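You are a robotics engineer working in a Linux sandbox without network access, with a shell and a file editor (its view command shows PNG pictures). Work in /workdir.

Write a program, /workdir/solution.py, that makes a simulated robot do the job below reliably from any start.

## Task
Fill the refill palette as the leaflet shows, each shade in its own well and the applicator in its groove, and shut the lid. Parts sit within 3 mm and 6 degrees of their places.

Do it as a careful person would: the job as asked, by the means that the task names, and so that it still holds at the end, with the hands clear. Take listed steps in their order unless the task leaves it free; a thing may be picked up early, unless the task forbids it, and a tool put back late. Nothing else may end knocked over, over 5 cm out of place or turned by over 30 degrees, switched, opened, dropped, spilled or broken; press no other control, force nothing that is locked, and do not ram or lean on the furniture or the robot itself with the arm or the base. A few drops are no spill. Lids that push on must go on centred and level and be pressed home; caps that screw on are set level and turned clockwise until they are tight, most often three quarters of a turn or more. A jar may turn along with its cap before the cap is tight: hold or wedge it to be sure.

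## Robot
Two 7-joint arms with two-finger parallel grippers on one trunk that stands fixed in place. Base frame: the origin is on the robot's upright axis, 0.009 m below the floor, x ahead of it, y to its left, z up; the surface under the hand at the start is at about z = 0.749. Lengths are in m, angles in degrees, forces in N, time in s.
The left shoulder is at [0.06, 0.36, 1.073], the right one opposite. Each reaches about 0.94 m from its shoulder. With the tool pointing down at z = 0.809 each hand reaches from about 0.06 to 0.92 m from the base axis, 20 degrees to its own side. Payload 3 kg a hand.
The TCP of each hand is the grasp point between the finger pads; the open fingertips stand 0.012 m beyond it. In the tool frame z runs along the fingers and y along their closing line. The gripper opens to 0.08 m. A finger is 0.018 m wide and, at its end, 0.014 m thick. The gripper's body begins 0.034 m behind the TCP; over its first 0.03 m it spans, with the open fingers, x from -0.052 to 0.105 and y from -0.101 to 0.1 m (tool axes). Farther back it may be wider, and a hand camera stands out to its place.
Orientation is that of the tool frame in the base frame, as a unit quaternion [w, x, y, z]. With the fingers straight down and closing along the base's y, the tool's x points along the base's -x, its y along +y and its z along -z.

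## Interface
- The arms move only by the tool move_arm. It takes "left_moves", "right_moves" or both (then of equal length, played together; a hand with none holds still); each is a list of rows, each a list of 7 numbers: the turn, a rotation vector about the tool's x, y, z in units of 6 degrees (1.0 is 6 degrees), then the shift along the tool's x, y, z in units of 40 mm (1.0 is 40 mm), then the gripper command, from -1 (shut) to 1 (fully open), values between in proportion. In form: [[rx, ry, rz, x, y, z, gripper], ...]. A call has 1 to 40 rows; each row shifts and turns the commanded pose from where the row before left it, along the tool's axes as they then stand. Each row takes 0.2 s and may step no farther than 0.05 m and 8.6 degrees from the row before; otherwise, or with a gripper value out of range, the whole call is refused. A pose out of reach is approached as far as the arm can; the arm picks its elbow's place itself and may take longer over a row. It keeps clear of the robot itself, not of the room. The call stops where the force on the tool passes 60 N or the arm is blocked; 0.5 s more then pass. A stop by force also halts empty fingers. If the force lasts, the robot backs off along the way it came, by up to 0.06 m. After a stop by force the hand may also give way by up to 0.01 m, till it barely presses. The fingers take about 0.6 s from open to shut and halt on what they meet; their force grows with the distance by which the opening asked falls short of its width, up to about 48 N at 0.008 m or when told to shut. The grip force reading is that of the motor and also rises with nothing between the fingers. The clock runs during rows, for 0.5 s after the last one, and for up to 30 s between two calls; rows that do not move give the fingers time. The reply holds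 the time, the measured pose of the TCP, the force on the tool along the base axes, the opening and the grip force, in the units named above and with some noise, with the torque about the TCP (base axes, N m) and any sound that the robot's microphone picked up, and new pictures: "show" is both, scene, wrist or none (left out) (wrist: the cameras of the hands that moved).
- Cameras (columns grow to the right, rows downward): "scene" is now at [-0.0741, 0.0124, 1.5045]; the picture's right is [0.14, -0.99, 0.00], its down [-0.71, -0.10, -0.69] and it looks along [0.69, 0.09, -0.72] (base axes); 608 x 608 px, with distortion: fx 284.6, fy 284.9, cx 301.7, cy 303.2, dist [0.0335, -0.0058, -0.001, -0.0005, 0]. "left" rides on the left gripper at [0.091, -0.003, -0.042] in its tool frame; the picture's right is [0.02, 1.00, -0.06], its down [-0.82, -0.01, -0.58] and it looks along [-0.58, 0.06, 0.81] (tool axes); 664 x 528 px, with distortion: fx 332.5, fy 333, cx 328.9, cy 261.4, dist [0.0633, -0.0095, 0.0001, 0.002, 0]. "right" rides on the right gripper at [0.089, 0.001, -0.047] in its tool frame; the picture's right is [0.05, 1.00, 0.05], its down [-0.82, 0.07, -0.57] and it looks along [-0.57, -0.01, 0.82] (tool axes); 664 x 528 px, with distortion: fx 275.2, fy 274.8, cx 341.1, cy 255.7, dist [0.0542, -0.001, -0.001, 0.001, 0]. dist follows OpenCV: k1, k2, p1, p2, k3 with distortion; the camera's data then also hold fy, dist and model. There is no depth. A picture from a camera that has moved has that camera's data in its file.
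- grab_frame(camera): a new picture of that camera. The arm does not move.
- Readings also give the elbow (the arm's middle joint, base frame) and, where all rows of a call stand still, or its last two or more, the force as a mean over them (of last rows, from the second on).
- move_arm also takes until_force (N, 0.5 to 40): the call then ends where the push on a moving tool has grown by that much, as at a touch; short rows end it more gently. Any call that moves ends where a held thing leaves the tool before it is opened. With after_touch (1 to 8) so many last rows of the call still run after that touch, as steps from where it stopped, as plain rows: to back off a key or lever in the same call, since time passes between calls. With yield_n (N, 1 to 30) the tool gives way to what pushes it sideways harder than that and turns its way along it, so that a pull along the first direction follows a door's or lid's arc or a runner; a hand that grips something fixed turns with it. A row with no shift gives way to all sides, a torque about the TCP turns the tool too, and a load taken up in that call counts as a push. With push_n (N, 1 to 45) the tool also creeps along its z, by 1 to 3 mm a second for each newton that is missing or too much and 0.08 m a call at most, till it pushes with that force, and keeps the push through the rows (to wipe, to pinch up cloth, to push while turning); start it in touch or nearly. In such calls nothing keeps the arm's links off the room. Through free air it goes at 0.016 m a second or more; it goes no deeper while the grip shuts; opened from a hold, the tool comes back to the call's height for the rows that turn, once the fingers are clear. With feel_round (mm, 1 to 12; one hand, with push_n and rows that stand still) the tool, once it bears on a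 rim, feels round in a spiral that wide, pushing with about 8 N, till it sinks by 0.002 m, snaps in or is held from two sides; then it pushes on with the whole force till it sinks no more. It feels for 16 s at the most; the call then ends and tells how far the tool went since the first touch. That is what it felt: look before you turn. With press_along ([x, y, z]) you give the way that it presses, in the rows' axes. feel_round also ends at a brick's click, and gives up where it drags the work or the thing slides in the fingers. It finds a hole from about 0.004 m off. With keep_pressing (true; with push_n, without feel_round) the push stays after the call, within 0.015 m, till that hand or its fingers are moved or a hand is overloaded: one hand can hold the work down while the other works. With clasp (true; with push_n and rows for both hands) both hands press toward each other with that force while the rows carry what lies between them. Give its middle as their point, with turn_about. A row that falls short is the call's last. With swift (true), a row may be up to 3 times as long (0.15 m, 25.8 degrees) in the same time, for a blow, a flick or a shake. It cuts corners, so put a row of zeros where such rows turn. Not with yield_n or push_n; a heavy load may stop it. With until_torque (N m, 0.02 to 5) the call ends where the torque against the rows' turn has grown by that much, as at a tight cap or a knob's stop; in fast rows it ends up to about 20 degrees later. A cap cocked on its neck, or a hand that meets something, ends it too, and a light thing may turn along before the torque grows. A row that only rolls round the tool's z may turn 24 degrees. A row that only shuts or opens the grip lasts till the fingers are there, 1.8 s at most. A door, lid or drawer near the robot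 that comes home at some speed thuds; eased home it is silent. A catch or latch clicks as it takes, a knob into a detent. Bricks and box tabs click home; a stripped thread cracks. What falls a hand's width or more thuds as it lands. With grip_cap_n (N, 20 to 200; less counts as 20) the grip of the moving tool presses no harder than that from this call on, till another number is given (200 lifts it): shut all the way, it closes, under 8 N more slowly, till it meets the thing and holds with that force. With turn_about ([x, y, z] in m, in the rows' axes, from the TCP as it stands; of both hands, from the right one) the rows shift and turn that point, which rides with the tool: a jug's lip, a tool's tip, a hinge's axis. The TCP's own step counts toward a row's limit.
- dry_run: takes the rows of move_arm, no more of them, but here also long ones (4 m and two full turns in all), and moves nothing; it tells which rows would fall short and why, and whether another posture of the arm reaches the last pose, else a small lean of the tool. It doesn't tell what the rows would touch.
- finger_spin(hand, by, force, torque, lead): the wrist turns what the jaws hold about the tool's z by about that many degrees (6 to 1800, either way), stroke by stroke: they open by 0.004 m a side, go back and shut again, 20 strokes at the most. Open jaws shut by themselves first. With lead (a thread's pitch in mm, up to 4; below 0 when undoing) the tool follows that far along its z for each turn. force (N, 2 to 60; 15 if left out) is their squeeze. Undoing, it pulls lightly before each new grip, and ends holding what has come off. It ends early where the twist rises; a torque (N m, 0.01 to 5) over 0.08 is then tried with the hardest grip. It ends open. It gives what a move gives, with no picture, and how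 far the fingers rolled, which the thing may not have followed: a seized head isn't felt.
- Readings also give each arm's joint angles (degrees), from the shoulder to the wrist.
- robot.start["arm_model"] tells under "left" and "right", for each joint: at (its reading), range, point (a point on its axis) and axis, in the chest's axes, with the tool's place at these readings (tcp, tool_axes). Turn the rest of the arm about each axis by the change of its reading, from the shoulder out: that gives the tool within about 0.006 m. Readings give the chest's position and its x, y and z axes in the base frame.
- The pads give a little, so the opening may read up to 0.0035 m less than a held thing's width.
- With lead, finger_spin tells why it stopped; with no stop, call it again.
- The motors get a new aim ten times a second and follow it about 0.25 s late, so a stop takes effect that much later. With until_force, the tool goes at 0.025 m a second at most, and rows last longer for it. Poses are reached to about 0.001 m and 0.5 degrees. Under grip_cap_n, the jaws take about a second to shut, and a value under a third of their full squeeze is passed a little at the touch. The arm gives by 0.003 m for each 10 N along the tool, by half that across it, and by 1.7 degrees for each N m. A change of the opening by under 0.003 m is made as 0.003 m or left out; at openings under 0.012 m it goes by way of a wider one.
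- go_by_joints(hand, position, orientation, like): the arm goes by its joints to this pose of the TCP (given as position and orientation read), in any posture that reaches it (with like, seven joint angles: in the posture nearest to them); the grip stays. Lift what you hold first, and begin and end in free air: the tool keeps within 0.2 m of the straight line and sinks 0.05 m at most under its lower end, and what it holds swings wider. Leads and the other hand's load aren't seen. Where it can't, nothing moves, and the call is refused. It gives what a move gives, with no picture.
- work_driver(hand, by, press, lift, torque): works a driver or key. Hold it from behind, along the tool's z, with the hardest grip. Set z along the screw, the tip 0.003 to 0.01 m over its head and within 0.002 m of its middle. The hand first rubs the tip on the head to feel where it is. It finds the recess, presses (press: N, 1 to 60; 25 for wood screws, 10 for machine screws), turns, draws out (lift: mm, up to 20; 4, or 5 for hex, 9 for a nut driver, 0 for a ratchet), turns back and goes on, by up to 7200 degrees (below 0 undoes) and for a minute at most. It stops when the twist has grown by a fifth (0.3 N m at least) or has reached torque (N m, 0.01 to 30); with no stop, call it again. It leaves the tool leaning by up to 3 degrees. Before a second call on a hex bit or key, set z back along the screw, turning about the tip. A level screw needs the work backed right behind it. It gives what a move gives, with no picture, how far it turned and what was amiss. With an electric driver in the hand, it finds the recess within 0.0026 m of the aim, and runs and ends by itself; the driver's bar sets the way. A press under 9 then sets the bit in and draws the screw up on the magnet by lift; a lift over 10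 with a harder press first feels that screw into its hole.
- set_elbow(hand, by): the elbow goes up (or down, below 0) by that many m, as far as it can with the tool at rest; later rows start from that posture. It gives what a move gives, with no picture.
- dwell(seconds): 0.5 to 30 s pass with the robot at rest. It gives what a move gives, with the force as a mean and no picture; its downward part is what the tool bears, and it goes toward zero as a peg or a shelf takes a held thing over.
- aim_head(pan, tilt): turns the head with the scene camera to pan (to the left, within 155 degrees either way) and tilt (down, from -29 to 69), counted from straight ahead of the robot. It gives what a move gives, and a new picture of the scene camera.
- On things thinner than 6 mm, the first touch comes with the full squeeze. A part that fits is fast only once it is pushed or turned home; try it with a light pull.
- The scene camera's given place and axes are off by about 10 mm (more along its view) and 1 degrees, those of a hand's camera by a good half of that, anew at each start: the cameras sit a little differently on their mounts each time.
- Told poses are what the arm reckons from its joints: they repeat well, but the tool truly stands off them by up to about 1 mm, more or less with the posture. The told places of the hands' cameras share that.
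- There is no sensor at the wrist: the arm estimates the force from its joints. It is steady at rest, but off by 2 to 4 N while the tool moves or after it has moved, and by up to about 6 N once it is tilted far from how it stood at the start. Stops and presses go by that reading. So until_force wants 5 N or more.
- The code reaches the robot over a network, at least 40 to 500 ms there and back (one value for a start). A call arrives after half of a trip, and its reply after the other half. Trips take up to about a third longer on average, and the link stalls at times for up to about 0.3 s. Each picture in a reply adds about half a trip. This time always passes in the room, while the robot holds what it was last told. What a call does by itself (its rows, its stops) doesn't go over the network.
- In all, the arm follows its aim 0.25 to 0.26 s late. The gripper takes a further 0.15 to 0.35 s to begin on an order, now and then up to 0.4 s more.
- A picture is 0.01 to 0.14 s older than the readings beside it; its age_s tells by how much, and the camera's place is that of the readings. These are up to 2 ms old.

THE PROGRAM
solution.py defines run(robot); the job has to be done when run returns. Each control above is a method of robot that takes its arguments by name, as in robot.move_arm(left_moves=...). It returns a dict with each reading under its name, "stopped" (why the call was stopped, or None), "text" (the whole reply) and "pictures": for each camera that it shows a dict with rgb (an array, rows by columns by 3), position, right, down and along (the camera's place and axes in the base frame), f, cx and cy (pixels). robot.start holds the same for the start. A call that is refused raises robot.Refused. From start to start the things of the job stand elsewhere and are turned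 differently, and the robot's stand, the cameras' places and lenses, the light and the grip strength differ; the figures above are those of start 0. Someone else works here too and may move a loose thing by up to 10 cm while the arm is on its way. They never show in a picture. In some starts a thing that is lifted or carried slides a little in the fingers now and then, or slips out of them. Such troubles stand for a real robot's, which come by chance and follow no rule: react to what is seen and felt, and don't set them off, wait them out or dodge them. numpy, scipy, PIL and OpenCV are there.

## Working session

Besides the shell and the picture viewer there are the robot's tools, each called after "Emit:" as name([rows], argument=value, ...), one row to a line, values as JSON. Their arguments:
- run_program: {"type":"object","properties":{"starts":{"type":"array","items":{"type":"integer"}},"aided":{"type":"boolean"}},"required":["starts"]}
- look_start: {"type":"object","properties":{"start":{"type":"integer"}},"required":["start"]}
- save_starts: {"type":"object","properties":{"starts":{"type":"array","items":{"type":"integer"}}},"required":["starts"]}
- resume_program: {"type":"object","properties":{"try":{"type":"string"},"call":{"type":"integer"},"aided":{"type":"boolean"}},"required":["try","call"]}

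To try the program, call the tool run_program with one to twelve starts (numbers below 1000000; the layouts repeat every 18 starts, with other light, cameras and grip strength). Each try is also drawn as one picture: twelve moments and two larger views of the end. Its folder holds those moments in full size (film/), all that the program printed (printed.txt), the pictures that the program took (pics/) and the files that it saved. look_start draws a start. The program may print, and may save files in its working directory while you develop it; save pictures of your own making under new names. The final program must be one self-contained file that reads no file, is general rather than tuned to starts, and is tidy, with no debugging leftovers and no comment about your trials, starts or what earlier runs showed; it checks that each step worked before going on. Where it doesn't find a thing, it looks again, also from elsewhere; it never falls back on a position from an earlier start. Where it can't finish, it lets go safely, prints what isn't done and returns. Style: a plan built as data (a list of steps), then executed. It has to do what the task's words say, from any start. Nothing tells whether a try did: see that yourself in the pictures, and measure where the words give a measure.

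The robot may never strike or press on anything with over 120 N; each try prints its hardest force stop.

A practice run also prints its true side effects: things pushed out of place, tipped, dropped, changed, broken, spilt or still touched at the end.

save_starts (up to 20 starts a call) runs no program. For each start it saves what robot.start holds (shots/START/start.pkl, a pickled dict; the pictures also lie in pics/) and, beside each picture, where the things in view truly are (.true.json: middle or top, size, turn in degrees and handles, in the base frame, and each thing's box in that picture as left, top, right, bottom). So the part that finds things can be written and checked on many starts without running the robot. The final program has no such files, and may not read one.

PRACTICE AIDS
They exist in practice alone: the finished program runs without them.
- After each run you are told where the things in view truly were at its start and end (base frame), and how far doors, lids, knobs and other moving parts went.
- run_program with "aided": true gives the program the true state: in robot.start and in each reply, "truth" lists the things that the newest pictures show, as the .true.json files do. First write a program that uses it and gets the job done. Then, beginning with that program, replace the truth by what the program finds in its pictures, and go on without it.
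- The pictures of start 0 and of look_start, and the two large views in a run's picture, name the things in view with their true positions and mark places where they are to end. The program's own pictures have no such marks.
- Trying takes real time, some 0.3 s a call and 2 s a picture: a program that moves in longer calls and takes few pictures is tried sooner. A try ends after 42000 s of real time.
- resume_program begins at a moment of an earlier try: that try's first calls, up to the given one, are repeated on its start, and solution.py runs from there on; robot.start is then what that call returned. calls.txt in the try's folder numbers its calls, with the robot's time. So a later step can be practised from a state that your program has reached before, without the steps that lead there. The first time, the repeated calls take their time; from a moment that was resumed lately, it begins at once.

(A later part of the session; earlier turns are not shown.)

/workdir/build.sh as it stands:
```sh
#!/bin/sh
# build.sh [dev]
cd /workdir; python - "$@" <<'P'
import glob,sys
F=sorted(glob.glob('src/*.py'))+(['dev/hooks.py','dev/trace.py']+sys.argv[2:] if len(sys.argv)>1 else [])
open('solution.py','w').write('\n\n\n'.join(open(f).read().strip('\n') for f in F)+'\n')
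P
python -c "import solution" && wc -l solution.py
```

View /workdir/dev/a.png

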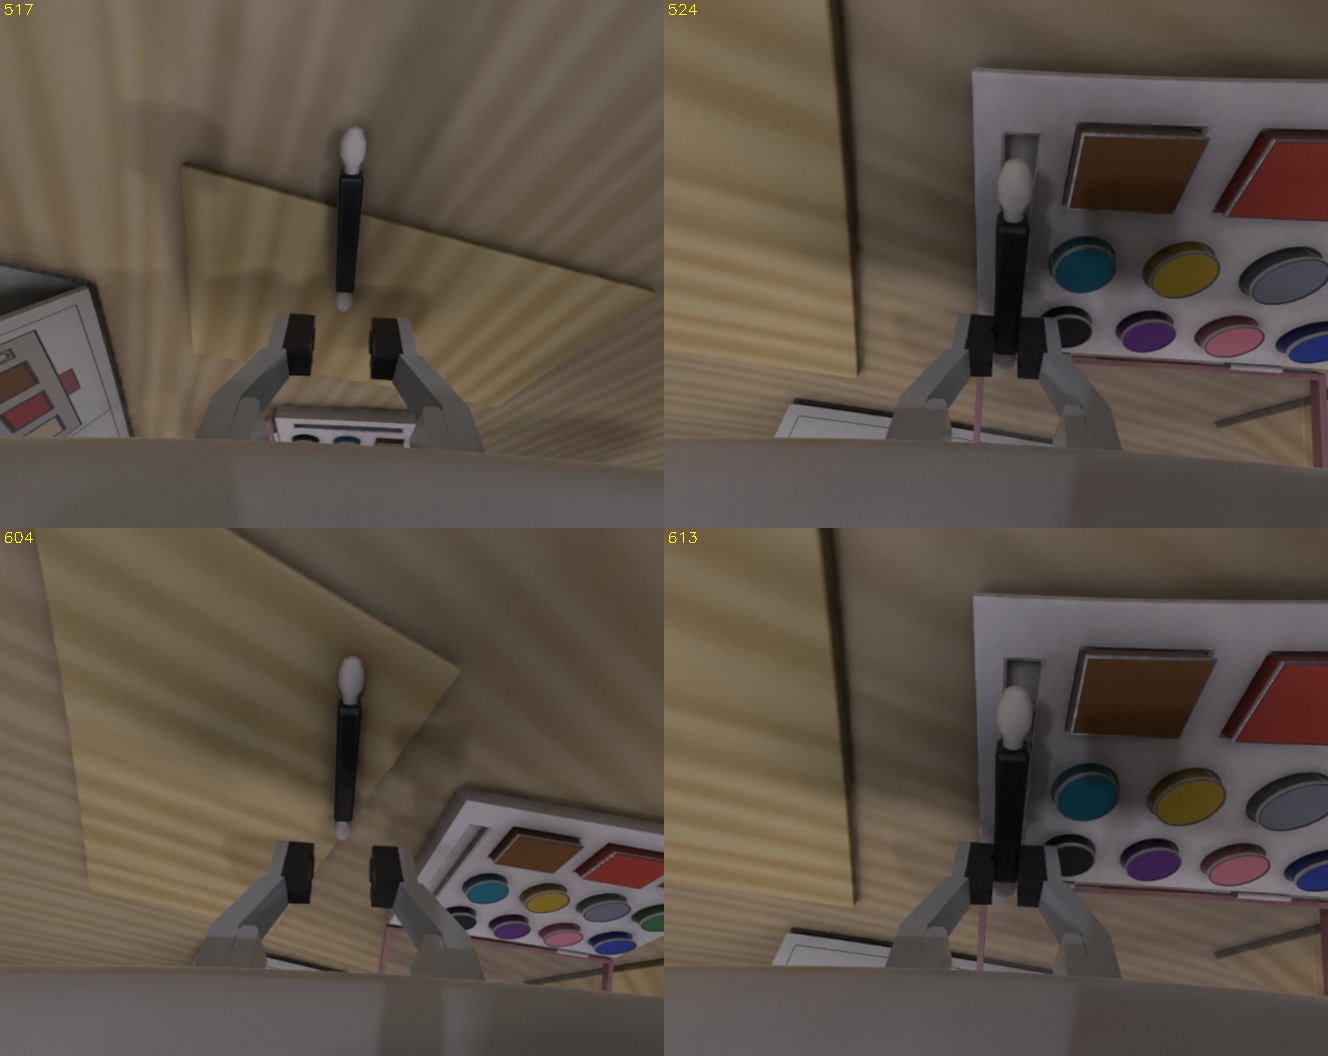

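```bash
cd /workdir && cat dev/calls.py; sed -n 1,3p runs/034_start154/calls.txt | cut -c1-400; grep -n "grab_frame" runs/034_start154/calls.txt | tail -45 | cut -c1-60 | tr '\n' ';'; cat dev/lib.py; cat src/d_palette.py
```

```text
exec(open('/workdir/dev/lib.py').read())
d=sorted(glob.glob('runs/'+sys.argv[1]+'*'))[-1]; L=load(d); A={n:Arm(Fake(L[0][2]),n) for n in('left','right')}
a,b=int(sys.argv[2]),int(sys.argv[3])
for n,(name,k,r,tag) in enumerate(L):
    if 'left_position' in r:
        for x in A.values(): x.read(r)
    if a<=n<=b:
        h='left' if 'left_moves' in k or k.get('camera')=='left' or k.get('hand')=='left' else 'right'
        if name=='grab_frame': print(n,'look',k['camera']); continue
        o={q:v for q,v in k.items() if not q.endswith('moves')}
        near=sorted([x for x in r.get('truth',[]) if 'refill'==x['name'][-6:] or x['name']=='applicator'],key=lambda x:np.linalg.norm(x['centre']-A[h].pose[:3]))[:1]
        print(n,h[0],len(k.get(h+'_moves',[])),*o.values(),np.array2string(A[h].pose*[1e3,1e3,1e3,1,1,1],precision=1),'op%.1f'%(A[h].opening*1e3),'F',np.round(r[h+'_contact_force']).astype(int),(r['stopped'] or '')[:40],*[(np.round(np.array(x['centre'])*1e3).astype(int).tolist(),x['tilt']) for x in near], np.round(r[h+'_joint angles']).astype(int) if len(sys.argv)>4 else '')
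1 1.9 s move_arm
2 4.0 s go_by_joints
3 5.3 s move_arm
462:462 888.1 s grab_frame;464:464 890.1 s grab_frame;466:466 892.9 s grab_frame;470:470 902.0 s grab_frame;476:476 912.3 s grab_frame;485:485 923.4 s grab_frame;487:487 925.4 s grab_frame;489:489 928.2 s grab_frame;492:492 937.5 s grab_frame;494:494 939.5 s grab_frame;496:496 942.4 s grab_frame;499:499 951.3 s grab_frame;506:506 962.7 s grab_frame;508:508 965.1 s grab_frame;510:510 973.5 s grab_frame;512:512 975.7 s grab_frame;514:514 978.7 s grab_frame;517:517 986.9 s grab_frame;525:525 999.0 s grab_frame;527:527 1001.6 s grab_frame;529:529 1025.8 s grab_frame;531:531 1027.8 s grab_frame;533:533 1030.6 s grab_frame;537:537 1043.0 s grab_frame;547:547 1060.8 s grab_frame;549:549 1062.8 s grab_frame;551:551 1065.6 s grab_frame;554:554 1072.4 s grab_frame;562:562 1083.1 s grab_frame;569:569 1091.8 s grab_frame;571:571 1094.7 s grab_frame;573:573 1097.5 s grab_frame;575:575 1099.8 s grab_frame;577:577 1102.0 s grab_frame;579:579 1104.9 s grab_frame;581:581 1106.9 s grab_frame;583:583 1109.1 s grab_frame;585:585 1111.9 s grab_frame;587:587 1114.0 s grab_frame;602:602 1150.1 s grab_frame;604:604 1152.7 s grab_frame;616:616 1179.2 s grab_frame;618:618 1181.8 s grab_frame;631:631 1209.2 s grab_frame;633:633 1211.2 s grab_frame;import sys,glob,pickle,os
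exec(''.join(open(f).read()+'\n' for f in sorted(glob.glob('/workdir/src/*.py'))+['/workdir/dev/hooks.py']),globals())
def load(d):
    out=[]
    with open(d+'/log.pkl','rb') as f:
        while True:
            try: out.append(pickle.load(f))
            except Exception: break
    return out
class Fake:
    Refused=RuntimeError
    def __init__(s,start): s.start=start
def merged(log):
    truth={}
    for _,_,r,_ in log:
        new={}
        for x in r.get('truth',[]): new.setdefault('rect' if x['name'].endswith(' refill') and x['name']!='eyeshadow refill' else x['name'],[]).append(x)
        for key,v in new.items():
            if len(v)>len(truth.get(key,[])): truth[key]=v
    return sum(truth.values(),[])
if os.path.exists('/workdir/dev/a.png'): os.remove('/workdir/dev/a.png')
def views_of(d):
    """arms, list of (tag, View, truth) ; views are made with the mounts in data/cal.pkl if cal"""
    L=load(d); A={n:Arm(Fake(L[0][2]),n) for n in('left','right')}; return L,A
def make_views(L,A,pred=lambda t:True):
    out=[]
    for name,k,r,tag in L:
        if 'left_position' in r:
            for a in A.values(): a.read(r)
        if name=='grab_frame' and pred(tag):
            v=View(r['pictures'][k['camera']],A.get(k['camera'])); v.rgb=r['pictures'][k['camera']]['rgb']; v.tag=tag; v.truth=r.get('truth'); v.hand=A[k['camera']].pose if k['camera'] in A else None; out.append(v)
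    return out
def draw(v,pts,col=(0,255,255),im=None):
    im=v.rgb[...,::-1].copy() if im is None else im
    for q in v.project(pts).reshape(-1,2):
        if np.isfinite(q).all(): cv2.circle(im,tuple(int(round(x)) for x in q),0,col,-1)
    return im
def sheet(ims,cols,name='/workdir/dev/a.png'):
    ims=list(ims)
    while len(ims)%cols: ims.append(ims[0]*0)
    cv2.imwrite(name,np.vstack([np.hstack(ims[i:i+cols]) for i in range(0,len(ims),cols)]))
def pmap(f,xs):
    import multiprocessing as mp
    cv2.setNumThreads(1)
    with mp.get_context('fork').Pool(2) as p: return p.map(f,xs,1)
def setup(i,pred=lambda t:True):
    L,A=views_of(f'data/c{i}'); ts=true_scene(merged(L)); p,s,m=pickle.load(open('/workdir/data/cal.pkl','rb'))[i]
    for n in A: A[n].mount=m[n]
    ts.palette,ts.scale=p,s
    return ts,A,make_views(L,A,pred)
import warnings; warnings.simplefilter('ignore')
def setup2(i):
    ts,A,V=setup(i); R=pickle.load(open('/workdir/data/col.pkl','rb'))[i]
    for p,d in zip(ts.parts,R[0]): p.colour=real_colour(d)
    for a in A.values(): a.white=np.median([palette_white(ts,v) for v in V if v.tag=='calib' and v.arm is a],0)
    return ts,A,V
def rundir(p): return sorted(glob.glob('/workdir/runs/'+p+'*'))[-1]
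def states(d):
    out=[]
    with open(d+'/state.pkl','rb') as f:
        while True:
            try: out.append(pickle.load(f))
            except Exception: break
    return out
def restore(L,S,n):
    """job as it was at the begin of the step that holds call n; arms as at call n"""
    st=[s for s in S if s['n']<n][-1]; job=Job(Fake(L[0][2])); vars(job).update(st['job'])
    import copy; st=copy.deepcopy(st)
    if st['scene']:
        job.scene=Scene(**{k:v for k,v in st['scene'].items() if k in Scene.__dataclass_fields__})
        job.scene.parts=[Part(shape=sh,**{k:v for k,v in p.items() if k in Part.__dataclass_fields__}) for p,sh in zip(st['parts'],[ROUND]*8+[OBLONG]*3+[STICK])]
        for p in job.scene.parts: p.lie=[l for l in(FACE_UP,FACE_DOWN,ON_SIDE,ON_END) if np.allclose(l,p.lie)][0]
    for a,d in zip(job.arms,st['arms']): vars(a).update(d)
    read_at(L,job,n); job.step=st['step']
    return job
def read_at(L,job,n):
    r=[x[2] for x in L[:n+1] if 'left_position' in x[2]][-1]
    for a in job.arms: a.read(r)
def view_at(L,job,n):
    read_at(L,job,n); cam,p=list(L[n][2]['pictures'].items())[0]
    a={'left':job.arms[0],'right':job.arms[1]}.get(cam); v=View(p,a); v.rgb=p['rgb']; v.truth=L[n][2].get('truth'); v.hand=a and a.pose; v.n=n; return v
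def looks(L,a,b): return [n for n in range(a,min(b+1,len(L))) if L[n][0]=='grab_frame']
def crop(v,centre,pts=(),r=.03,size=220):
    c=v.project(np.array([centre]))[0]; k=size/(2*r*v.focal[0]/np.linalg.norm(centre-v.camera[:3,3]))
    if not np.isfinite(c).all(): return np.zeros((size,size,3),np.uint8)
    M=np.array([[k,0,size/2-k*c[0]],[0,k,size/2-k*c[1]]]); im=cv2.warpAffine(v.rgb[...,::-1],M,(size,size),flags=cv2.INTER_CUBIC)
    im=np.clip(im*(230/max(np.percentile(im,99.5),60)),0,255).astype(np.uint8)
    for P,col in zip(pts,[(0,255,0),(0,0,255),(255,255,0)]):
        for q in (v.project(P) if P.shape[-1]==3 else P):
            if np.isfinite(q).all(): cv2.circle(im,tuple(np.rint(M@[*q,1]).astype(int)),0,col,-1)
    cv2.putText(im,str(getattr(v,'n','')),(2,10),0,.35,(0,255,255))
    return im
def offline(run,ref):
    """arms from a logged run of the same start, and a function that gives the views of an unlogged run"""
    import json
    with open(rundir(ref)+'/log.pkl','rb') as f: st=pickle.load(f)[2]
    A={n:Arm(Fake(st),n) for n in('left','right')}
    def V(n):
        f=glob.glob(rundir(run)+'/pics/%03d_*.png'%n)[0]; p=json.load(open(f[:-3]+'json')); p['rgb']=cv2.imread(f)[...,::-1]
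        a=A.get(f.split('_')[-1][:-4])
        if a: a.pose=a.poses_for(camera_frame(p)@np.linalg.inv(a.camera)); a.opening=.08
        v=View(p,a); v.rgb=p['rgb']; v.n=n; return v
    return A,V
# ---------------------------------------------------------------- finding the palette

TABLE_HEIGHT = 0.745
WORK_AREA = np.array([0.36, -0.66]), np.array([1.04, 0.66])
WELL_MARGIN = 1.3 * MM
MOUNT_SPREAD = 6 * MM, 6 * MM, 9 * MM, 0.7, 0.7, 0.7


def rim_points(half, spacing, circle=False):
    """Points round a rectangle or circle at height 0, with their outward directions."""
    if circle:
        angles = np.linspace(0, 2 * np.pi, int(2 * np.pi * half[0] / spacing), endpoint=False)
        outward = np.column_stack([np.cos(angles), np.sin(angles), 0 * angles])
        return outward * half[0], outward
    points, outward = [], []
    for axis, sign in product((0, 1), (-1, 1)):
        count = max(2, int(2 * half[1 - axis] / spacing))
        for share in (np.arange(count) + 0.5) / count * 2 - 1:
            outward.append(sign * np.eye(3)[axis])
            points.append(outward[-1] * half[axis] + share * half[1 - axis] * np.eye(3)[1 - axis])
    return np.array(points), np.array(outward)


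def palette_outline(filled=()):
    """The edges of the palette's white top: its border and the rims of its empty wells."""
    pieces = [rim_points(BASE_HALF, 3 * MM)]
    for shape in ROUND, OBLONG, STICK:
        points, outward = rim_points(np.add(shape.half, WELL_MARGIN), 4 * MM, shape is ROUND)
        for seat in set(shape.seats) - set(filled):
            well = frame(*seat[:2], -0.5 * MM, yaw=seat[2])
            pieces.append((carried(well, points), -outward @ well[:3, :3].T))
    return tuple(np.vstack(column) for column in zip(*pieces))


def search_palette(view, outline, area, height, yaws, scales):
    """The pose and scale at which the outline best matches the view, seen from above."""
    step = 2 * MM
    reach = int(np.linalg.norm(BASE_HALF) * max(scales) / step) + 1
    grid = plane_grid(area[0] - reach * step, area[1] + reach * step, height, step)
    light = blurred(sampled(view.light, view.project(grid)), 0.8)
    slope = np.nan_to_num(np.stack(np.gradient(light)[::-1], -1))
    field = cv2.GaussianBlur(slope / (np.linalg.norm(slope, axis=-1, keepdims=True) + 0.03), (0, 0), 0.8)
    options = []
    for yaw, scale in product(yaws, scales):
        turn = frame(yaw=yaw)
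        cells = np.rint(carried(turn, outline[0] * scale)[:, :2] / step).astype(int) + reach
        template = np.zeros((2 * reach + 1, 2 * reach + 1, 2), np.float32)
        template[cells[:, 1], cells[:, 0]] = -carried(turn, outline[1])[:, :2]
        _, score, _, (column, row) = cv2.minMaxLoc(cv2.matchTemplate(field, template, cv2.TM_CCORR))
        options.append((score, np.array([*grid[row + reach, column + reach], 0, 0, yaw]), scale))
    return max(options, key=lambda option: option[0])[1:]


def trace_palette(view, outline, pose, scale):
    """The palette's edges in a view, from a rough pose; None if they aren't there."""
    _, share, (edges,) = trace({view: outline}, drop_in_light, 6 * MM, lambda trial: sized(frames(trial), scale),
                               pose, [0.01, 0.01, 0.01, 2, 2, 4])
    return edges if share > 0.55 else None


def find_palette(view):
    """A first scene from a view of the table; None if it doesn't show the palette."""
    outline = palette_outline()
    height = TABLE_HEIGHT + 2 * BASE_HALF[2]
    pose, scale = search_palette(view, outline, WORK_AREA, height, range(0, 360, 4), (0.92, 0.97, 1.02, 1.08))
    return Scene(pose, scale) if trace_palette(view, outline, pose, scale) else None


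def sight_palette(scene, view):
    """The palette's edges in a view and its rough pose, sought ever farther from where it was."""
    outline = palette_outline([part.seat for part in scene.parts if part.seated])
    for reach, turn in (0.02, 4), (0.14, 40):
        area = scene.palette[:2] - reach, scene.palette[:2] + reach
        pose, scale = search_palette(view, outline, area, scene.palette[2],
                                     scene.palette[5] + np.arange(-turn, turn + 1, 2),
                                     scene.scale * np.array([0.92, 0.96, 1, 1.04, 1.08]))
        edges = trace_palette(view, outline, pose, scale)
        if edges:
            return edges, pose
    return None, None


def calibrate(scene, arm, sightings):
    """Fit the palette's pose and scale and a camera's mount to its sightings; gives the share that fits."""
    def misses(values):
        matrix = sized(frames(values[:6]), values[6])
        return np.concatenate([edges.misses(matrix, edges.view.told @ frames(values[7:])) for edges in sightings])

    start = np.array([*scene.palette, scene.scale, *np.zeros(6)])
    spread = np.array([0.03, 0.03, 0 if scene.height_felt else 0.01, 0, 0, 5, 0.1, *MOUNT_SPREAD])
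    values = adjusted(misses, adjusted(lambda trial: misses(trial) / 10, start, spread), spread)
    scene.palette, scene.scale, arm.mount = values[:6], values[6], values[7:]
    return (np.abs(misses(values)) < 1.5).mean()


def track_palette(scene, views):
    """Bring the palette's pose up to date; tells whether the views show it."""
    outline = palette_outline([part.seat for part in scene.parts if part.seated])

    def fit(guess):
        return trace(dict.fromkeys(views, outline), drop_in_light, 3 * MM,
                     lambda trial: sized(frames(trial), scene.scale),
                     guess, [5 * MM, 5 * MM, 0, 0, 0, 3], tolerance=2.5)[:2]

    fits = [fit(scene.palette)]
    if fits[0][1] < 0.8:
        fits += [fit(guess) for _, guess in (sight_palette(scene, view) for view in views) if guess is not None]
    pose, share = best_fit(fits)
    if share > 0.6:
        scene.palette = pose
    return share > 0.6


def lid_angle(scene, views):
    """The angle at which the lid's pink frame stands out most, in doubt the expected one; None if it hardly does."""
    points, outward = rim_points((BASE_HALF[0] - MM, LID_LENGTH / 2 - MM), 4 * MM)
    keep = outward[:, 1] < 0.5
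    points = (points[keep] + [0, -LID_LENGTH / 2, 2 * MM]) * scene.scale
    ahead = points + np.cross(outward[keep], [0, 0, MM])
    angles = np.arange(0, 150, 0.5)
    lids = np.array([[scene.lid_frame(angle) @ frame(x=side * MM) for angle in angles] for side in (-3, 0, 3)])
    ridges = []
    for view in views:
        pink = blurred(view.colour @ np.float32([1.2, -2, 0.8]), 1)
        pixels = view.project(carried(lids, points))
        distance = np.linalg.norm(carried(lids, points) - view.camera[:3, 3], axis=-1, keepdims=True)
        across = unit(view.project(carried(lids, ahead)) - pixels)[..., ::-1] * [1, -1]
        across *= 2 + 5 * MM * view.focal[0] / distance
        beside = np.maximum(sampled(pink, pixels + across), sampled(pink, pixels - across))
        ridges.append(np.nan_to_num(np.clip(sampled(pink, pixels) - beside, -0.1, 0.3)).mean(-1))
    scores = np.mean(ridges, 0).max(0)
    if scene.lid is not None:
        scores[np.abs(angles - scene.lid) < 10] *= 1.5
    return angles[scores.argmax()] if scores.max() > 0.02 else None


def palette_white(scene, view):
    """The colour of the palette's top in a view."""
    points = rim_points(BASE_HALF - 5 * MM, 4 * MM)[0]
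    return known_median(view.colours(carried(sized(frames(scene.palette), scene.scale), points)), 0)
```

```bash
cd /workdir && ./build.sh dev && cat dev/hooks.py dev/trace.py && cat src/c_view.py && sed -n 75,400p src/a_geometry.py; for d in runs/*/; do [ -f $d/log.pkl ] && echo -n "$(basename $d) "; done; df -h . | tail -1
```

```text
2020 solution.py
# ---- dev hooks
import pickle as _pk, time as _time
np.set_printoptions(suppress=True,precision=4,linewidth=200)
class Rec:
    """wraps the robot, logs all replies"""
    def __init__(s,robot):
        s._r=robot; s.start=robot.start; s.Refused=robot.Refused; s.truth={}; s.tag=''; s.n=-1; s.last=[]
        s._f=open('log.pkl','wb'); s._note('start',{},robot.start)
    def _note(s,name,k,r):
        s.n+=1
        if 'truth' in r:
            new={}; s.last=r['truth']
            for x in r['truth']: new.setdefault('rect' if x['name'].endswith(' refill') and x['name']!='eyeshadow refill' else x['name'],[]).append(x)
            for key,v in new.items():
                if len(v)>=len(s.truth.get(key,[])): s.truth[key]=v
            s.T=sum(s.truth.values(),[])
        _pk.dump((name,k,dict(r),s.tag),s._f); s._f.flush()
    def __getattr__(s,name):
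        f=getattr(s._r,name)
        def g(**k):
            r=f(**k); s._note(name,k,r); return r
        return g
def thing(T,n): return [x for x in T if x['name']==n]
def true_scene(T):
    P=thing(T,'refill palette')[0]; lid=thing(T,'refill palette lid')
    yaw=P['yaw']
    if lid:
        d=np.subtract(lid[0]['handles'][0],P['centre'])
        if lid[0]['now']>130: yaw=yaw+np.clip(wrapped(np.degrees(np.arctan2(d[1],d[0]))-90-yaw),-.5,.5)
    sc=Scene(np.array([*P['centre'][:2],P['foot_top_z'][1],0,0,yaw]),(P['size'][0]+P['size'][1])/0.336,lid[0]['now'] if lid else 140)
    for L in thing(T,'palette leaflet'):
        sc.leaflet=frame(*L['centre'],yaw=L['yaw'])@frame(y=-.021,lean_x=60); sc.leaflet_scale=L['size'][0]/0.42
    n={ROUND:0,OBLONG:0,STICK:0}
    for x in T:
        sh=ROUND if x['name']=='eyeshadow refill' else OBLONG if x['name'].endswith(' refill') else STICK if x['name']=='applicator' else None
        if sh:
            sc.parts.append(Part(x['name'][:5]+str(n[sh]),sh,sh.seats[n[sh]],np.array([*x['centre'],0,0,0 if sh is ROUND else x['yaw']+90*(sh is STICK)]))); n[sh]+=1
            sc.parts[-1].tilt=x['tilt']
    return sc
# ---- dev tracing
_TF=[]; _S={}
def say(*a,flag=False):
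    if not _TF: _TF.append(open('trace.txt','w'))
    print('!' if flag else ' ',_S['R'].n,*[np.array2string(x,precision=1,suppress_small=True) if isinstance(x,np.ndarray) else '%.2f'%x if isinstance(x,(float,np.floating)) else x for x in a],file=_TF[0],flush=True)
def _wrap(name,f):
    o=globals()[name]
    def g(*a,**k):
        r=o(*a,**k)
        try: f(r,*a)
        except Exception as e: say('hook',name,repr(e),flag=True)
        return r
    globals()[name]=g
_K=np.array([1e3,1e3,1e3,1,1,1])
def _now(): return _S['R'].last
def _perr(pose,shape):
    T=[x for x in _now() if (x['name']=='eyeshadow refill' if shape is ROUND else x['name']=='applicator' if shape is STICK else x['name'].endswith(' refill') and x['name'][0]!='e')]
    if not T: return np.zeros(5)
    x=min(T,key=lambda x:np.linalg.norm(x['centre']-pose[:3]))
    return np.r_[(pose[:3]-x['centre'])*1e3,0 if shape is ROUND else wrapped(pose[5]-x['yaw']-90*(shape is STICK),180),tilt_of(pose)-x['tilt']]
def _palerr(sc):
    T=thing(_now(),'refill palette')
    return np.r_[(sc.palette[:2]-T[0]['centre'][:2])*1e3,(sc.palette[2]-T[0]['foot_top_z'][1])*1e3,wrapped(sc.palette[5]-T[0]['yaw'])] if T else np.zeros(4)
def _liderr(a):
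    T=thing(_now(),'refill palette lid'); return a-T[0]['now'] if T and a is not None else 0.
def _big(e,lim): return bool((np.abs(e)>lim).any())
_wrap('trace',lambda r,*a:_S.update(share=r[1],val=r[0]))
_wrap('face_colours',lambda r,*a:_S.update(col=r[0]))
_wrap('track_palette',lambda r,sc,v:say('track',r,_S['share'],_palerr(sc),flag=not r or _big(_palerr(sc),2.5)))
_wrap('calibrate',lambda r,sc,a,s:say('calib',r,len(s),_palerr(sc),sc.scale,flag=r<.8))
_wrap('lid_angle',lambda r,*a:say('lid',r,_liderr(r),flag=r is None or abs(_liderr(r))>2.1))
_wrap('trace_leaflet',lambda r,*a:say('leaflet',_S['share']))
def _lie(l): return 'up' if l is FACE_UP else 'down' if l is FACE_DOWN else 'side' if l is ON_SIDE else 'end'
_wrap('rim_shine',lambda r,*a:_S.setdefault('shine',[]).append(r))
_wrap('measure_part',lambda r,sc,v,p:say('nomeasure',flag=True) if r[1] is None else say('measure',raised(r[1],-sc.table)*_K,r[0],_lie(r[2]),*_S.pop('shine',[]),_perr(r[1],p.shape),flag=r[0]<.7 or r[2] is not FACE_UP or _big(_perr(r[1],p.shape),[2.5,2.5,2,4,6])))
_wrap('shift_seen',lambda r,sc,v,p,m:say('shift',p,r*1e3,_S['share'],colour_gap(_S['col'],p.colour),flag=r>2.5e-3))
#_wrap('fit_held',lambda r,sc,v,sh,hand,*a:say('held',_S['val'][:2]*1e3,r[1],_perr(poses_of(hand@r[0]),sh),flag=r[1]<.45 or _big(_perr(poses_of(hand@r[0]),sh),[2,2,2.5,4,6])))
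_wrap('lies_in_seat',lambda r,sc,v,p:say('inseat',r,_S['share'],_S['val']*_K,'true',-_perr(poses_of(sc.seat_frame(p)),p.shape),flag=not r or _big(_perr(poses_of(sc.seat_frame(p)),p.shape),[3,3,2,4,3])))
def dump_state(job,step):
    sc=job.scene
    return dict(n=job.robot.n,step=str(step),job={k:v for k,v in vars(job).items() if isinstance(v,(bool,int))},
      scene=sc and {k:v for k,v in vars(sc).items() if k!='parts'},parts=sc and [{k:v for k,v in vars(p).items() if k!='shape'} for p in sc.parts],
      arms=[{k:getattr(a,k) for k in('mount','white','aperture','camera','body')} for a in job.arms])
_attempt=attempt
def attempt(job,step):
    job.robot.tag=str(step); say('STEP',step,'cpu',int(_time.process_time()))
    if 'f' not in _S: _S['f']=open('state.pkl','wb')
    _pk.dump(dump_state(job,step),_S['f']); _S['f'].flush()
    r=_attempt(job,step)
    if not r: say('FAILED',step,flag=True)
    return r
_take=Job.take
def _t(s,p,pl):
    t=_take(s,p,pl); say('took',t.arm,t.cost,t.pick[3:],(t.arm.opening-t.width)*1e3); return t
Job.take=_t
_move=Arm.move
def _m(s,w,speed=FAST,feel=None):
    r=_move(s,w,speed,feel)
    if r: say('touch',_S['R'].tag,(s.pose-w[-1])[:3]*1e3,flag=_S['R'].tag[:2]=='se' and s.pose[2]-w[-1][2]>.0045)
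    return r
Arm.move=_m
_run=run
def run(robot):
    robot=_S['R']=Rec(robot); _run(robot); robot.grab_frame(camera='scene')
# ---------------------------------------------------------------- pictures

WHITENESS = np.float32([0, 0.3, 0.7])
COLOUR_AXES = np.array([[0.2, 0.2, 0.2], [1, -1, 0], [0.5, 0.5, -1]]).T


def colour_gap(first, second):
    """How far colours are apart; hue counts for more than brightness."""
    return np.linalg.norm((first - second) @ COLOUR_AXES, axis=-1)


def blurred(image, sigma):
    """A Gaussian blur that leaves unknown pixels out."""
    known = np.isfinite(image)
    total = cv2.GaussianBlur(np.where(known, image, 0).astype(np.float32), (0, 0), sigma)
    weight = cv2.GaussianBlur(known.astype(np.float32), (0, 0), sigma)
    return np.where(known, total / np.maximum(weight, 1e-6), np.float32(np.nan))


def sampled(image, pixels):
    """An image's values at these pixels; NaN outside of it."""
    flat = np.nan_to_num(pixels.reshape(-1, 2), nan=-9).astype(np.float32)
    rows = np.pad(flat, ((0, 1024 - len(flat) % 1024), (0, 0))).reshape(-1, 1024, 2)
    values = cv2.remap(image, rows, None, cv2.INTER_LINEAR, borderValue=(np.nan,) * 4)
    return values.reshape(-1, *image.shape[2:])[:len(flat)].reshape(*pixels.shape[:-1], *image.shape[2:])


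def known_median(values, axis=0):
    """The median of the values that are not NaN; NaN without any."""
    return np.ma.filled(np.ma.median(np.ma.masked_invalid(values), axis), np.nan)


def plane_grid(low, high, height, step):
    """Points on a level plane; x runs along the columns and y along the rows."""
    x, y = np.meshgrid(np.arange(low[0], high[0], step), np.arange(low[1], high[1], step))
    return np.stack([x, y, np.full_like(x, height)], -1)


def camera_frame(picture):
    axes = np.array([picture["right"], picture["down"], picture["along"]]).T
    matrix = frame(*picture["position"])
    matrix[:3, :3] = Rotation.from_matrix(axes).as_matrix()
    return matrix


class View:
    """A picture with its camera. Colours are logarithms, and NaN where the fingers are."""

    def __init__(self, picture, arm=None):
        self.arm = arm
        self.focal = np.array([picture["f"], picture.get("fy", picture["f"])])
        self.centre = np.array([picture["cx"], picture["cy"]])
        self.distortion = picture.get("dist", np.zeros(5))
        self.told = camera_frame(picture)
        self.colour = np.log(cv2.GaussianBlur(np.float32(picture["rgb"]), (0, 0), 0.7) + 10)
        if arm:
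            hidden = np.zeros(self.colour.shape[:2], np.uint8)
            for piece in arm.finger_pieces(arm.opening):
                corners = self.project(carried(frames(arm.pose), piece), limit=50)
                cv2.fillConvexPoly(hidden, cv2.convexHull(corners.astype(np.int32)), 1)
            self.colour[cv2.dilate(hidden, np.ones((7, 7), np.uint8)) > 0] = np.nan
        self.light = self.colour @ WHITENESS

    @property
    def camera(self):
        return self.told @ frames(self.arm.mount) if self.arm else self.told

    def project(self, points, camera=None, limit=4):
        """The pixels of points; NaN for those far out of view."""
        local = within(self.camera if camera is None else camera, points)
        depth = np.maximum(local[..., 2], 1e-6)
        x, y = local[..., 0] / depth, local[..., 1] / depth
        k1, k2, p1, p2, k3 = self.distortion
        square = x * x + y * y
        r2 = np.where(square < limit, np.minimum(square, 4), np.nan)
        gain = 1 + r2 * (k1 + r2 * (k2 + r2 * k3)) + 2 * (p1 * y + p2 * x)
        return np.stack([x * gain + p2 * r2, y * gain + p1 * r2], -1) * self.focal + self.centre

    def colours(self, points):
        return sampled(self.colour, self.project(points))

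    def pixel_size(self, matrix):
        return np.linalg.norm(matrix[:3, 3] - self.camera[:3, 3]) / self.focal[0]

    def across(self, matrix, outline):
        """The pixels of an outline in the given frame, and its outward directions in the picture."""
        points, outward = outline
        pixels, beside, ahead = [self.project(carried(matrix, points + step * MM))
                                 for step in (0, outward, np.cross(outward, [0, 0, 1]))]
        normals = unit(ahead - pixels)[:, ::-1] * [1, -1]
        return pixels, normals * np.sign(((beside - pixels) * normals).sum(-1, keepdims=True))

    def profiles(self, pixels, normals, steps):
        """The colours at these steps across an outline."""
        line = pixels[:, None] + steps[:, None] * normals[:, None]
        return np.mean([sampled(self.colour, line + normals[:, None, ::-1] * [side, -side]) for side in (-1, 0, 1)], 0)

    def find_edges(self, matrix, outline, reach, measure):
        """Near an outline in the given frame, the pixels where a measure of the colour across it peaks."""
        points, pixel_size = outline[0], self.pixel_size(matrix)
        pixels, normals = self.across(matrix, outline)
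        reach = np.ceil(np.clip(reach / pixel_size, 2, 12))
        steps = np.arange(-reach - 2, reach + 2.1, 0.25)
        profiles = self.profiles(pixels, normals, steps)
        steps, seen = steps[8:-8], np.isfinite(profiles).all((1, 2))
        strength = np.nan_to_num(measure(profiles)) * np.exp(-0.5 * (steps / reach) ** 2)
        offsets = steps[strength.argmax(1)]
        found = seen & (strength.max(1) > 0.025) & (np.abs(offsets) < reach)
        pixels += offsets[:, None] * normals
        return Edges(self, points[found], pixels[found], normals[found] * min(1, 2 * pixel_size / MM), seen.sum())


# Measures of colour profiles that run outward in quarter pixels; each is 2 px shorter at both ends.

def drop_in_light(profiles):
    light = profiles @ WHITENESS
    return light[:, 4:-12] - light[:, 12:-4]


def rise_in_light(profiles):
    light = np.exp(profiles).sum(-1)
    return (light[:, 12:-4] - light[:, 4:-12]) / light.max(1, keepdims=True)


def dark_line(profiles):
    light = profiles @ WHITENESS
    return np.minimum(light[:, :-16], light[:, 16:]) - light[:, 8:-8]


def first_change(profiles):
    change = np.tanh(colour_gap(profiles, profiles[:, :4].mean(1, keepdims=True)) / 0.8)
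    return (change[:, 12:-4] - change[:, 4:-12]) / 2


@dataclass
class Edges:
    """Points of an outline with the pixels where they were found, out of so many in view."""
    view: View
    points: np.ndarray
    pixels: np.ndarray
    normals: np.ndarray
    in_view: int

    def misses(self, matrix, camera=None):
        """By how much the outline in this frame misses its edges: in pixels, or close up in half mm."""
        pixels = self.view.project(carried(matrix, self.points), camera)
        return np.nan_to_num(((pixels - self.pixels) * self.normals).sum(-1), nan=50)


def sized(matrix, scale):
    return matrix @ np.diag([scale, scale, scale, 1])


def adjusted(misses, start, spread):
    """The values near the start, by about the spread, that make the misses least."""
    def residuals(change):
        pixels = misses(start + change * spread)
        return np.concatenate([np.sign(pixels) * np.sqrt(np.log1p(pixels ** 2)), change])
    return start + least_squares(residuals, np.zeros(len(start)), max_nfev=40).x * spread


def trace(outlines, measure, reach, placing, values, spread, tolerance=1.5):
    """Draw outlines, given by view, onto their edges by the values that place them.

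    Gives the values, the share of the outlines in view that fits, and the edges.
    """
    def misses(trial):
        matrix = placing(trial)
        return np.concatenate([edges.misses(matrix) for edges in found])

    for narrowing in 1, 0.7, 0.45, 0.45:
        found = [view.find_edges(placing(values), outline, reach * narrowing, measure)
                 for view, outline in outlines.items()]
        values = adjusted(misses, values, np.array(spread))
    in_view = max(sum(edges.in_view for edges in found), *[len(points) / 3 for points, _ in outlines.values()])
    return values, (np.abs(misses(values)) < tolerance).sum() / in_view, found


def best_fit(fits):
    """Of several results of tracing, the one with the largest share."""
    return max(fits, key=lambda fit: fit[1])
    result[:, :3, :3] = lean.as_matrix() @ yaw.as_matrix()
    result[:, :3, 3] = flat[:, :3]
    return result.reshape(*poses.shape[:-1], 4, 4)


def frame(x=0.0, y=0.0, z=0.0, lean_x=0.0, lean_y=0.0, yaw=0.0):
    return frames([x, y, z, lean_x, lean_y, yaw])


def poses_of(matrices):
    """The poses of one or many 4 x 4 frames."""
    up = matrices[..., :3, 2]
    poses = np.zeros((*up.shape[:-1], 6))
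    poses[..., :3] = matrices[..., :3, 3]
    tilt = np.degrees(np.arccos(np.clip(up[..., 2:], -1, 1)))
    poses[..., 3:5] = unit(np.stack([1e-9 - up[..., 1], up[..., 0]], -1)) * tilt
    rest = np.swapaxes(frames(poses)[..., :3, :3], -1, -2) @ matrices[..., :3, :3]
    poses[..., 5] = np.degrees(np.arctan2(rest[..., 1, 0], rest[..., 0, 0]))
    return poses


def carried(matrices, points):
    """Points given in one or many frames, in the frames' parent."""
    turned = np.asarray(points) @ np.swapaxes(matrices[..., :3, :3], -1, -2)
    return turned + matrices[..., None, :3, 3]


def within(matrix, points):
    """Points given in a frame's parent, in the frame."""
    return (points - matrix[:3, 3]) @ matrix[:3, :3]


def raised(poses, by):
    result = np.array(poses, float)
    result[..., 2] += by
    return result


def tilt_of(poses):
    return np.linalg.norm(poses[..., 3:5], axis=-1)


def stepped(waypoints, shift, turn):
    """Poses along the waypoints, the first left out, at most so far apart."""
    result = []
    for start, end in zip(waypoints, waypoints[1:]):
        change = np.asarray(end) - start
        need = max(np.linalg.norm(change[:3]) / shift, (tilt_of(change) + abs(change[5])) / turn)
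        count = max(1, int(np.ceil(need)))
        result += [start + change * (i + 1) / count for i in range(count)]
    return np.array(result)


def box_surface(low, high, spacing):
    """Points on the faces of a box."""
    axes = [np.linspace(a, b, int(np.ceil((b - a) / spacing)) + 1) for a, b in zip(low, high)]
    grid = np.stack(np.meshgrid(*axes), -1).reshape(-1, 3)
    return grid[(np.isclose(grid, low) | np.isclose(grid, high)).any(1)]


@dataclass
class Solid:
    """A box, or a cylinder about its z."""
    matrix: np.ndarray
    half: np.ndarray
    cylinder: bool = False

    def distance(self, points):
        local = np.abs(within(self.matrix, points))
        if self.cylinder:
            local[..., 0], local[..., 1] = np.hypot(local[..., 0], local[..., 1]), 0
        beyond = local - self.half
        return np.linalg.norm(np.maximum(beyond, 0), axis=-1) + np.minimum(beyond.max(-1), 0)


# ---------------------------------------------------------------- what is on the table

# How a pan can lie: its own frame within an upright one. Standing, its face looks along +y.
FACE_UP, FACE_DOWN, ON_SIDE = frame(), frame(lean_x=180), frame(lean_x=-90)
ON_END = ON_SIDE @ frame(yaw=90)


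@dataclass(eq=False)
class Part:
    """A refill or the applicator, with the pose of its upright frame; that is None while it is not known."""
    name: str
    shape: Shape
    seat: tuple
    pose: np.ndarray = None
    colour: np.ndarray = None
    seated: bool = False
    seatings: int = 0
    tumbled: bool = False
    lie: np.ndarray = field(default_factory=lambda: FACE_UP)
    last_place: np.ndarray = None
    failed_grips: list = field(default_factory=list)

    def __str__(self):
        return self.name

    @property
    def standing(self):
        return self.lie is ON_SIDE or self.lie is ON_END

    def lose(self, near):
        self.pose, self.seated, self.last_place = None, False, np.array(near[:3])


@dataclass
class Scene:
    """The palette (pose of its top, scale, lid angle), the leaflet and the parts."""
    palette: np.ndarray
    scale: float
    height_felt: bool = False
    lid: float = None
    leaflet: np.ndarray = None
    leaflet_scale: float = 1.0
    parts: list = field(default_factory=list)
    free_spots: list = field(default_factory=list)

    @property
    def table(self):
        return self.palette[2] - 2 * BASE_HALF[2] * self.scale

    def half(self, part):
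        return np.abs(part.lie[:3, :3] @ part.shape.half) * self.scale

    def seat_frame(self, part):
        u, v, yaw = part.seat
        height = part.shape.half[2] - WELL_DEPTH
        return frames(self.palette) @ frame(*np.array([u, v, height]) * self.scale, yaw=yaw)

    def lid_frame(self, angle):
        """On the hinge, with the lid along -y and its outer face toward +z."""
        return frames(self.palette) @ frame(y=HINGE * self.scale, lean_x=-angle)

    def base_solid(self):
        half = BASE_HALF * self.scale
        return Solid(frames(self.palette) @ frame(z=-half[2]), half)

    def lid_solids(self, angle):
        if angle is None:
            return [solid for any_angle in range(0, 150, 10) for solid in self.lid_solids(any_angle)]
        solids = []
        for width, length in (BASE_HALF[0], LID_LENGTH), (TAB_HALF_WIDTH, LID_LENGTH + TAB_LENGTH):
            half = np.array([width, length / 2, LID_HEIGHT / 2]) * self.scale
            solids.append(Solid(self.lid_frame(angle) @ frame(0, -half[1], half[2]), half))
        return solids

    def leaflet_solids(self):
        """The leaflet's face with the stand behind it."""
        if self.leaflet is None:
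            return []
        half = np.append(LEAFLET_HALF * self.leaflet_scale, 80 * MM)
        return [Solid(self.leaflet @ frame(z=-half[2]), half)]

    def part_solid(self, part):
        matrix = self.seat_frame(part) if part.seated else frames(part.pose)
        return Solid(matrix, self.half(part), part.shape is ROUND and not part.standing)

    def over_base(self, points, margin=0.0):
        local = within(frames(self.palette), points)[..., :2]
        return (np.abs(local) < BASE_HALF[:2] * self.scale + margin).all(-1)

    def part_solids(self, but=None):
        return [self.part_solid(part) for part in self.parts
                if part is not but and part.pose is not None]

    def obstacles(self, but=None):
        tall = self.lid_solids(self.lid) + self.leaflet_solids()
        return [Solid(solid.matrix, solid.half + 2 * MM) for solid in tall] + self.part_solids(but)


def gap_to(solids, points, limit=30 * MM):
    """For each set of points, its least distance to the solids, up to the limit."""
    gaps = np.full(points.shape[:-1], limit)
    for solid in solids:
        extent = np.abs(solid.matrix[:3, :3]) @ solid.half + limit
        near = np.abs(points[..., 2] - solid.matrix[2, 3]) < extent[2]
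        near[near] = (np.abs(points[near] - solid.matrix[:3, 3]) < extent).all(-1)
        gaps[near] = np.minimum(gaps[near], solid.distance(points[near]))
    return gaps.min(-1)


004_start0 005_start1 006_start0 007_start0 009_start1 010_start0 010_start2 010_start3 010_start4 010_start5 010_start6 010_start7 010_start8 010_start9 011_start10 011_start11 011_start12 011_start13 011_start14 011_start15 011_start16 011_start17 012_start8 013_start6 014_start6 015_start0 015_start1 015_start2 015_start3 016_start0 016_start2 016_start4 016_start5 018_start7 018_start9 019_start10 019_start6 020_start21 020_start29 020_start30 020_start31 020_start32 020_start35 021_start26 021_start28 021_start30 021_start31 021_start33 021_start34 022_start19 022_start25 022_start27 022_start34 023_start20 023_start24 023_start34 025_start102 025_start106 025_start108 025_start109 029_start109 031_start110 031_start111 031_start112 031_start113 031_start114 031_start115 031_start116 031_start117 031_start120 031_start124 /dev/vda        252G   16G   66G  20% /
```

Emit:
run_program(starts=[154], aided=true)

```text
start 154: the program ran to its end; ended at 937 s after 511 calls; force stops 0; side effects: none; picture: runs/035_start154/film.png
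truly, at the start (base frame, m): refill palette middle [0.644, -0.031, 0.754], turned -70.0 degrees; eyeshadow refill middle [0.572, -0.232, 0.758], turned 5.0 degrees; eyeshadow refill middle [0.564, 0.179, 0.76], turned -89.0 degrees; eyeshadow refill middle [0.687, 0.146, 0.76], turned -168.0 degrees; eyeshadow refill middle [0.651, 0.256, 0.76], turned 160.0 degrees; eyeshadow refill middle [0.642, -0.278, 0.76], turned 123.0 degrees; eyeshadow refill middle [0.638, -0.21, 0.76], turned 42.0 degrees; eyeshadow refill middle [0.774, -0.26, 0.76], turned -162.0 degrees; eyeshadow refill middle [0.74, 0.148, 0.76], turned 161.0 degrees; highlighter refill middle [0.789, -0.138, 0.754], turned 176.0 degrees; blush refill middle [0.559, 0.104, 0.754], turned -137.0 degrees; bronzer refill middle [0.604, 0.275, 0.76], turned -168.0 degrees; applicator middle [0.759, -0.3, 0.759], turned -159.0 degrees; shade board middle [0.669, 0.21, 0.751], turned -106.0 degrees; refill palette lid middle [0.763, 0.012, 0.797], turned to 140.0 degrees (shut 0.0, open 140.0); shade board middle [0.706, -0.247, 0.751], turned -83.0 degrees
truly, at the end (base frame, m): refill palette middle [0.64, -0.035, 0.754], turned -70.0 degrees; eyeshadow refill middle [0.654, 0.044, 0.76], turned 17.0 degrees; eyeshadow refill middle [0.668, 0.006, 0.76], turned -84.0 degrees; eyeshadow refill middle [0.681, -0.032, 0.76], turned -180.0 degrees; eyeshadow refill middle [0.695, -0.07, 0.76], turned 165.0 degrees; eyeshadow refill middle [0.617, 0.031, 0.76], turned 128.0 degrees; eyeshadow refill middle [0.63, -0.007, 0.76], turned 46.0 degrees; eyeshadow refill middle [0.644, -0.045, 0.76], turned -127.0 degrees; eyeshadow refill middle [0.658, -0.083, 0.76], turned -170.0 degrees; highlighter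 refill middle [0.58, 0.011, 0.76], turned 110.0 degrees; blush refill middle [0.598, -0.04, 0.76], turned -70.0 degrees; bronzer refill middle [0.616, -0.091, 0.76], turned 110.0 degrees; applicator middle [0.666, -0.111, 0.759], turned 110.0 degrees
truly, parts that move: refill palette lid turns from 0 (shut) to 140 (open) degrees: 140 at the start, -0 to 140 on the way, -0 at the end
The palette is filled and its lid is shut.
```

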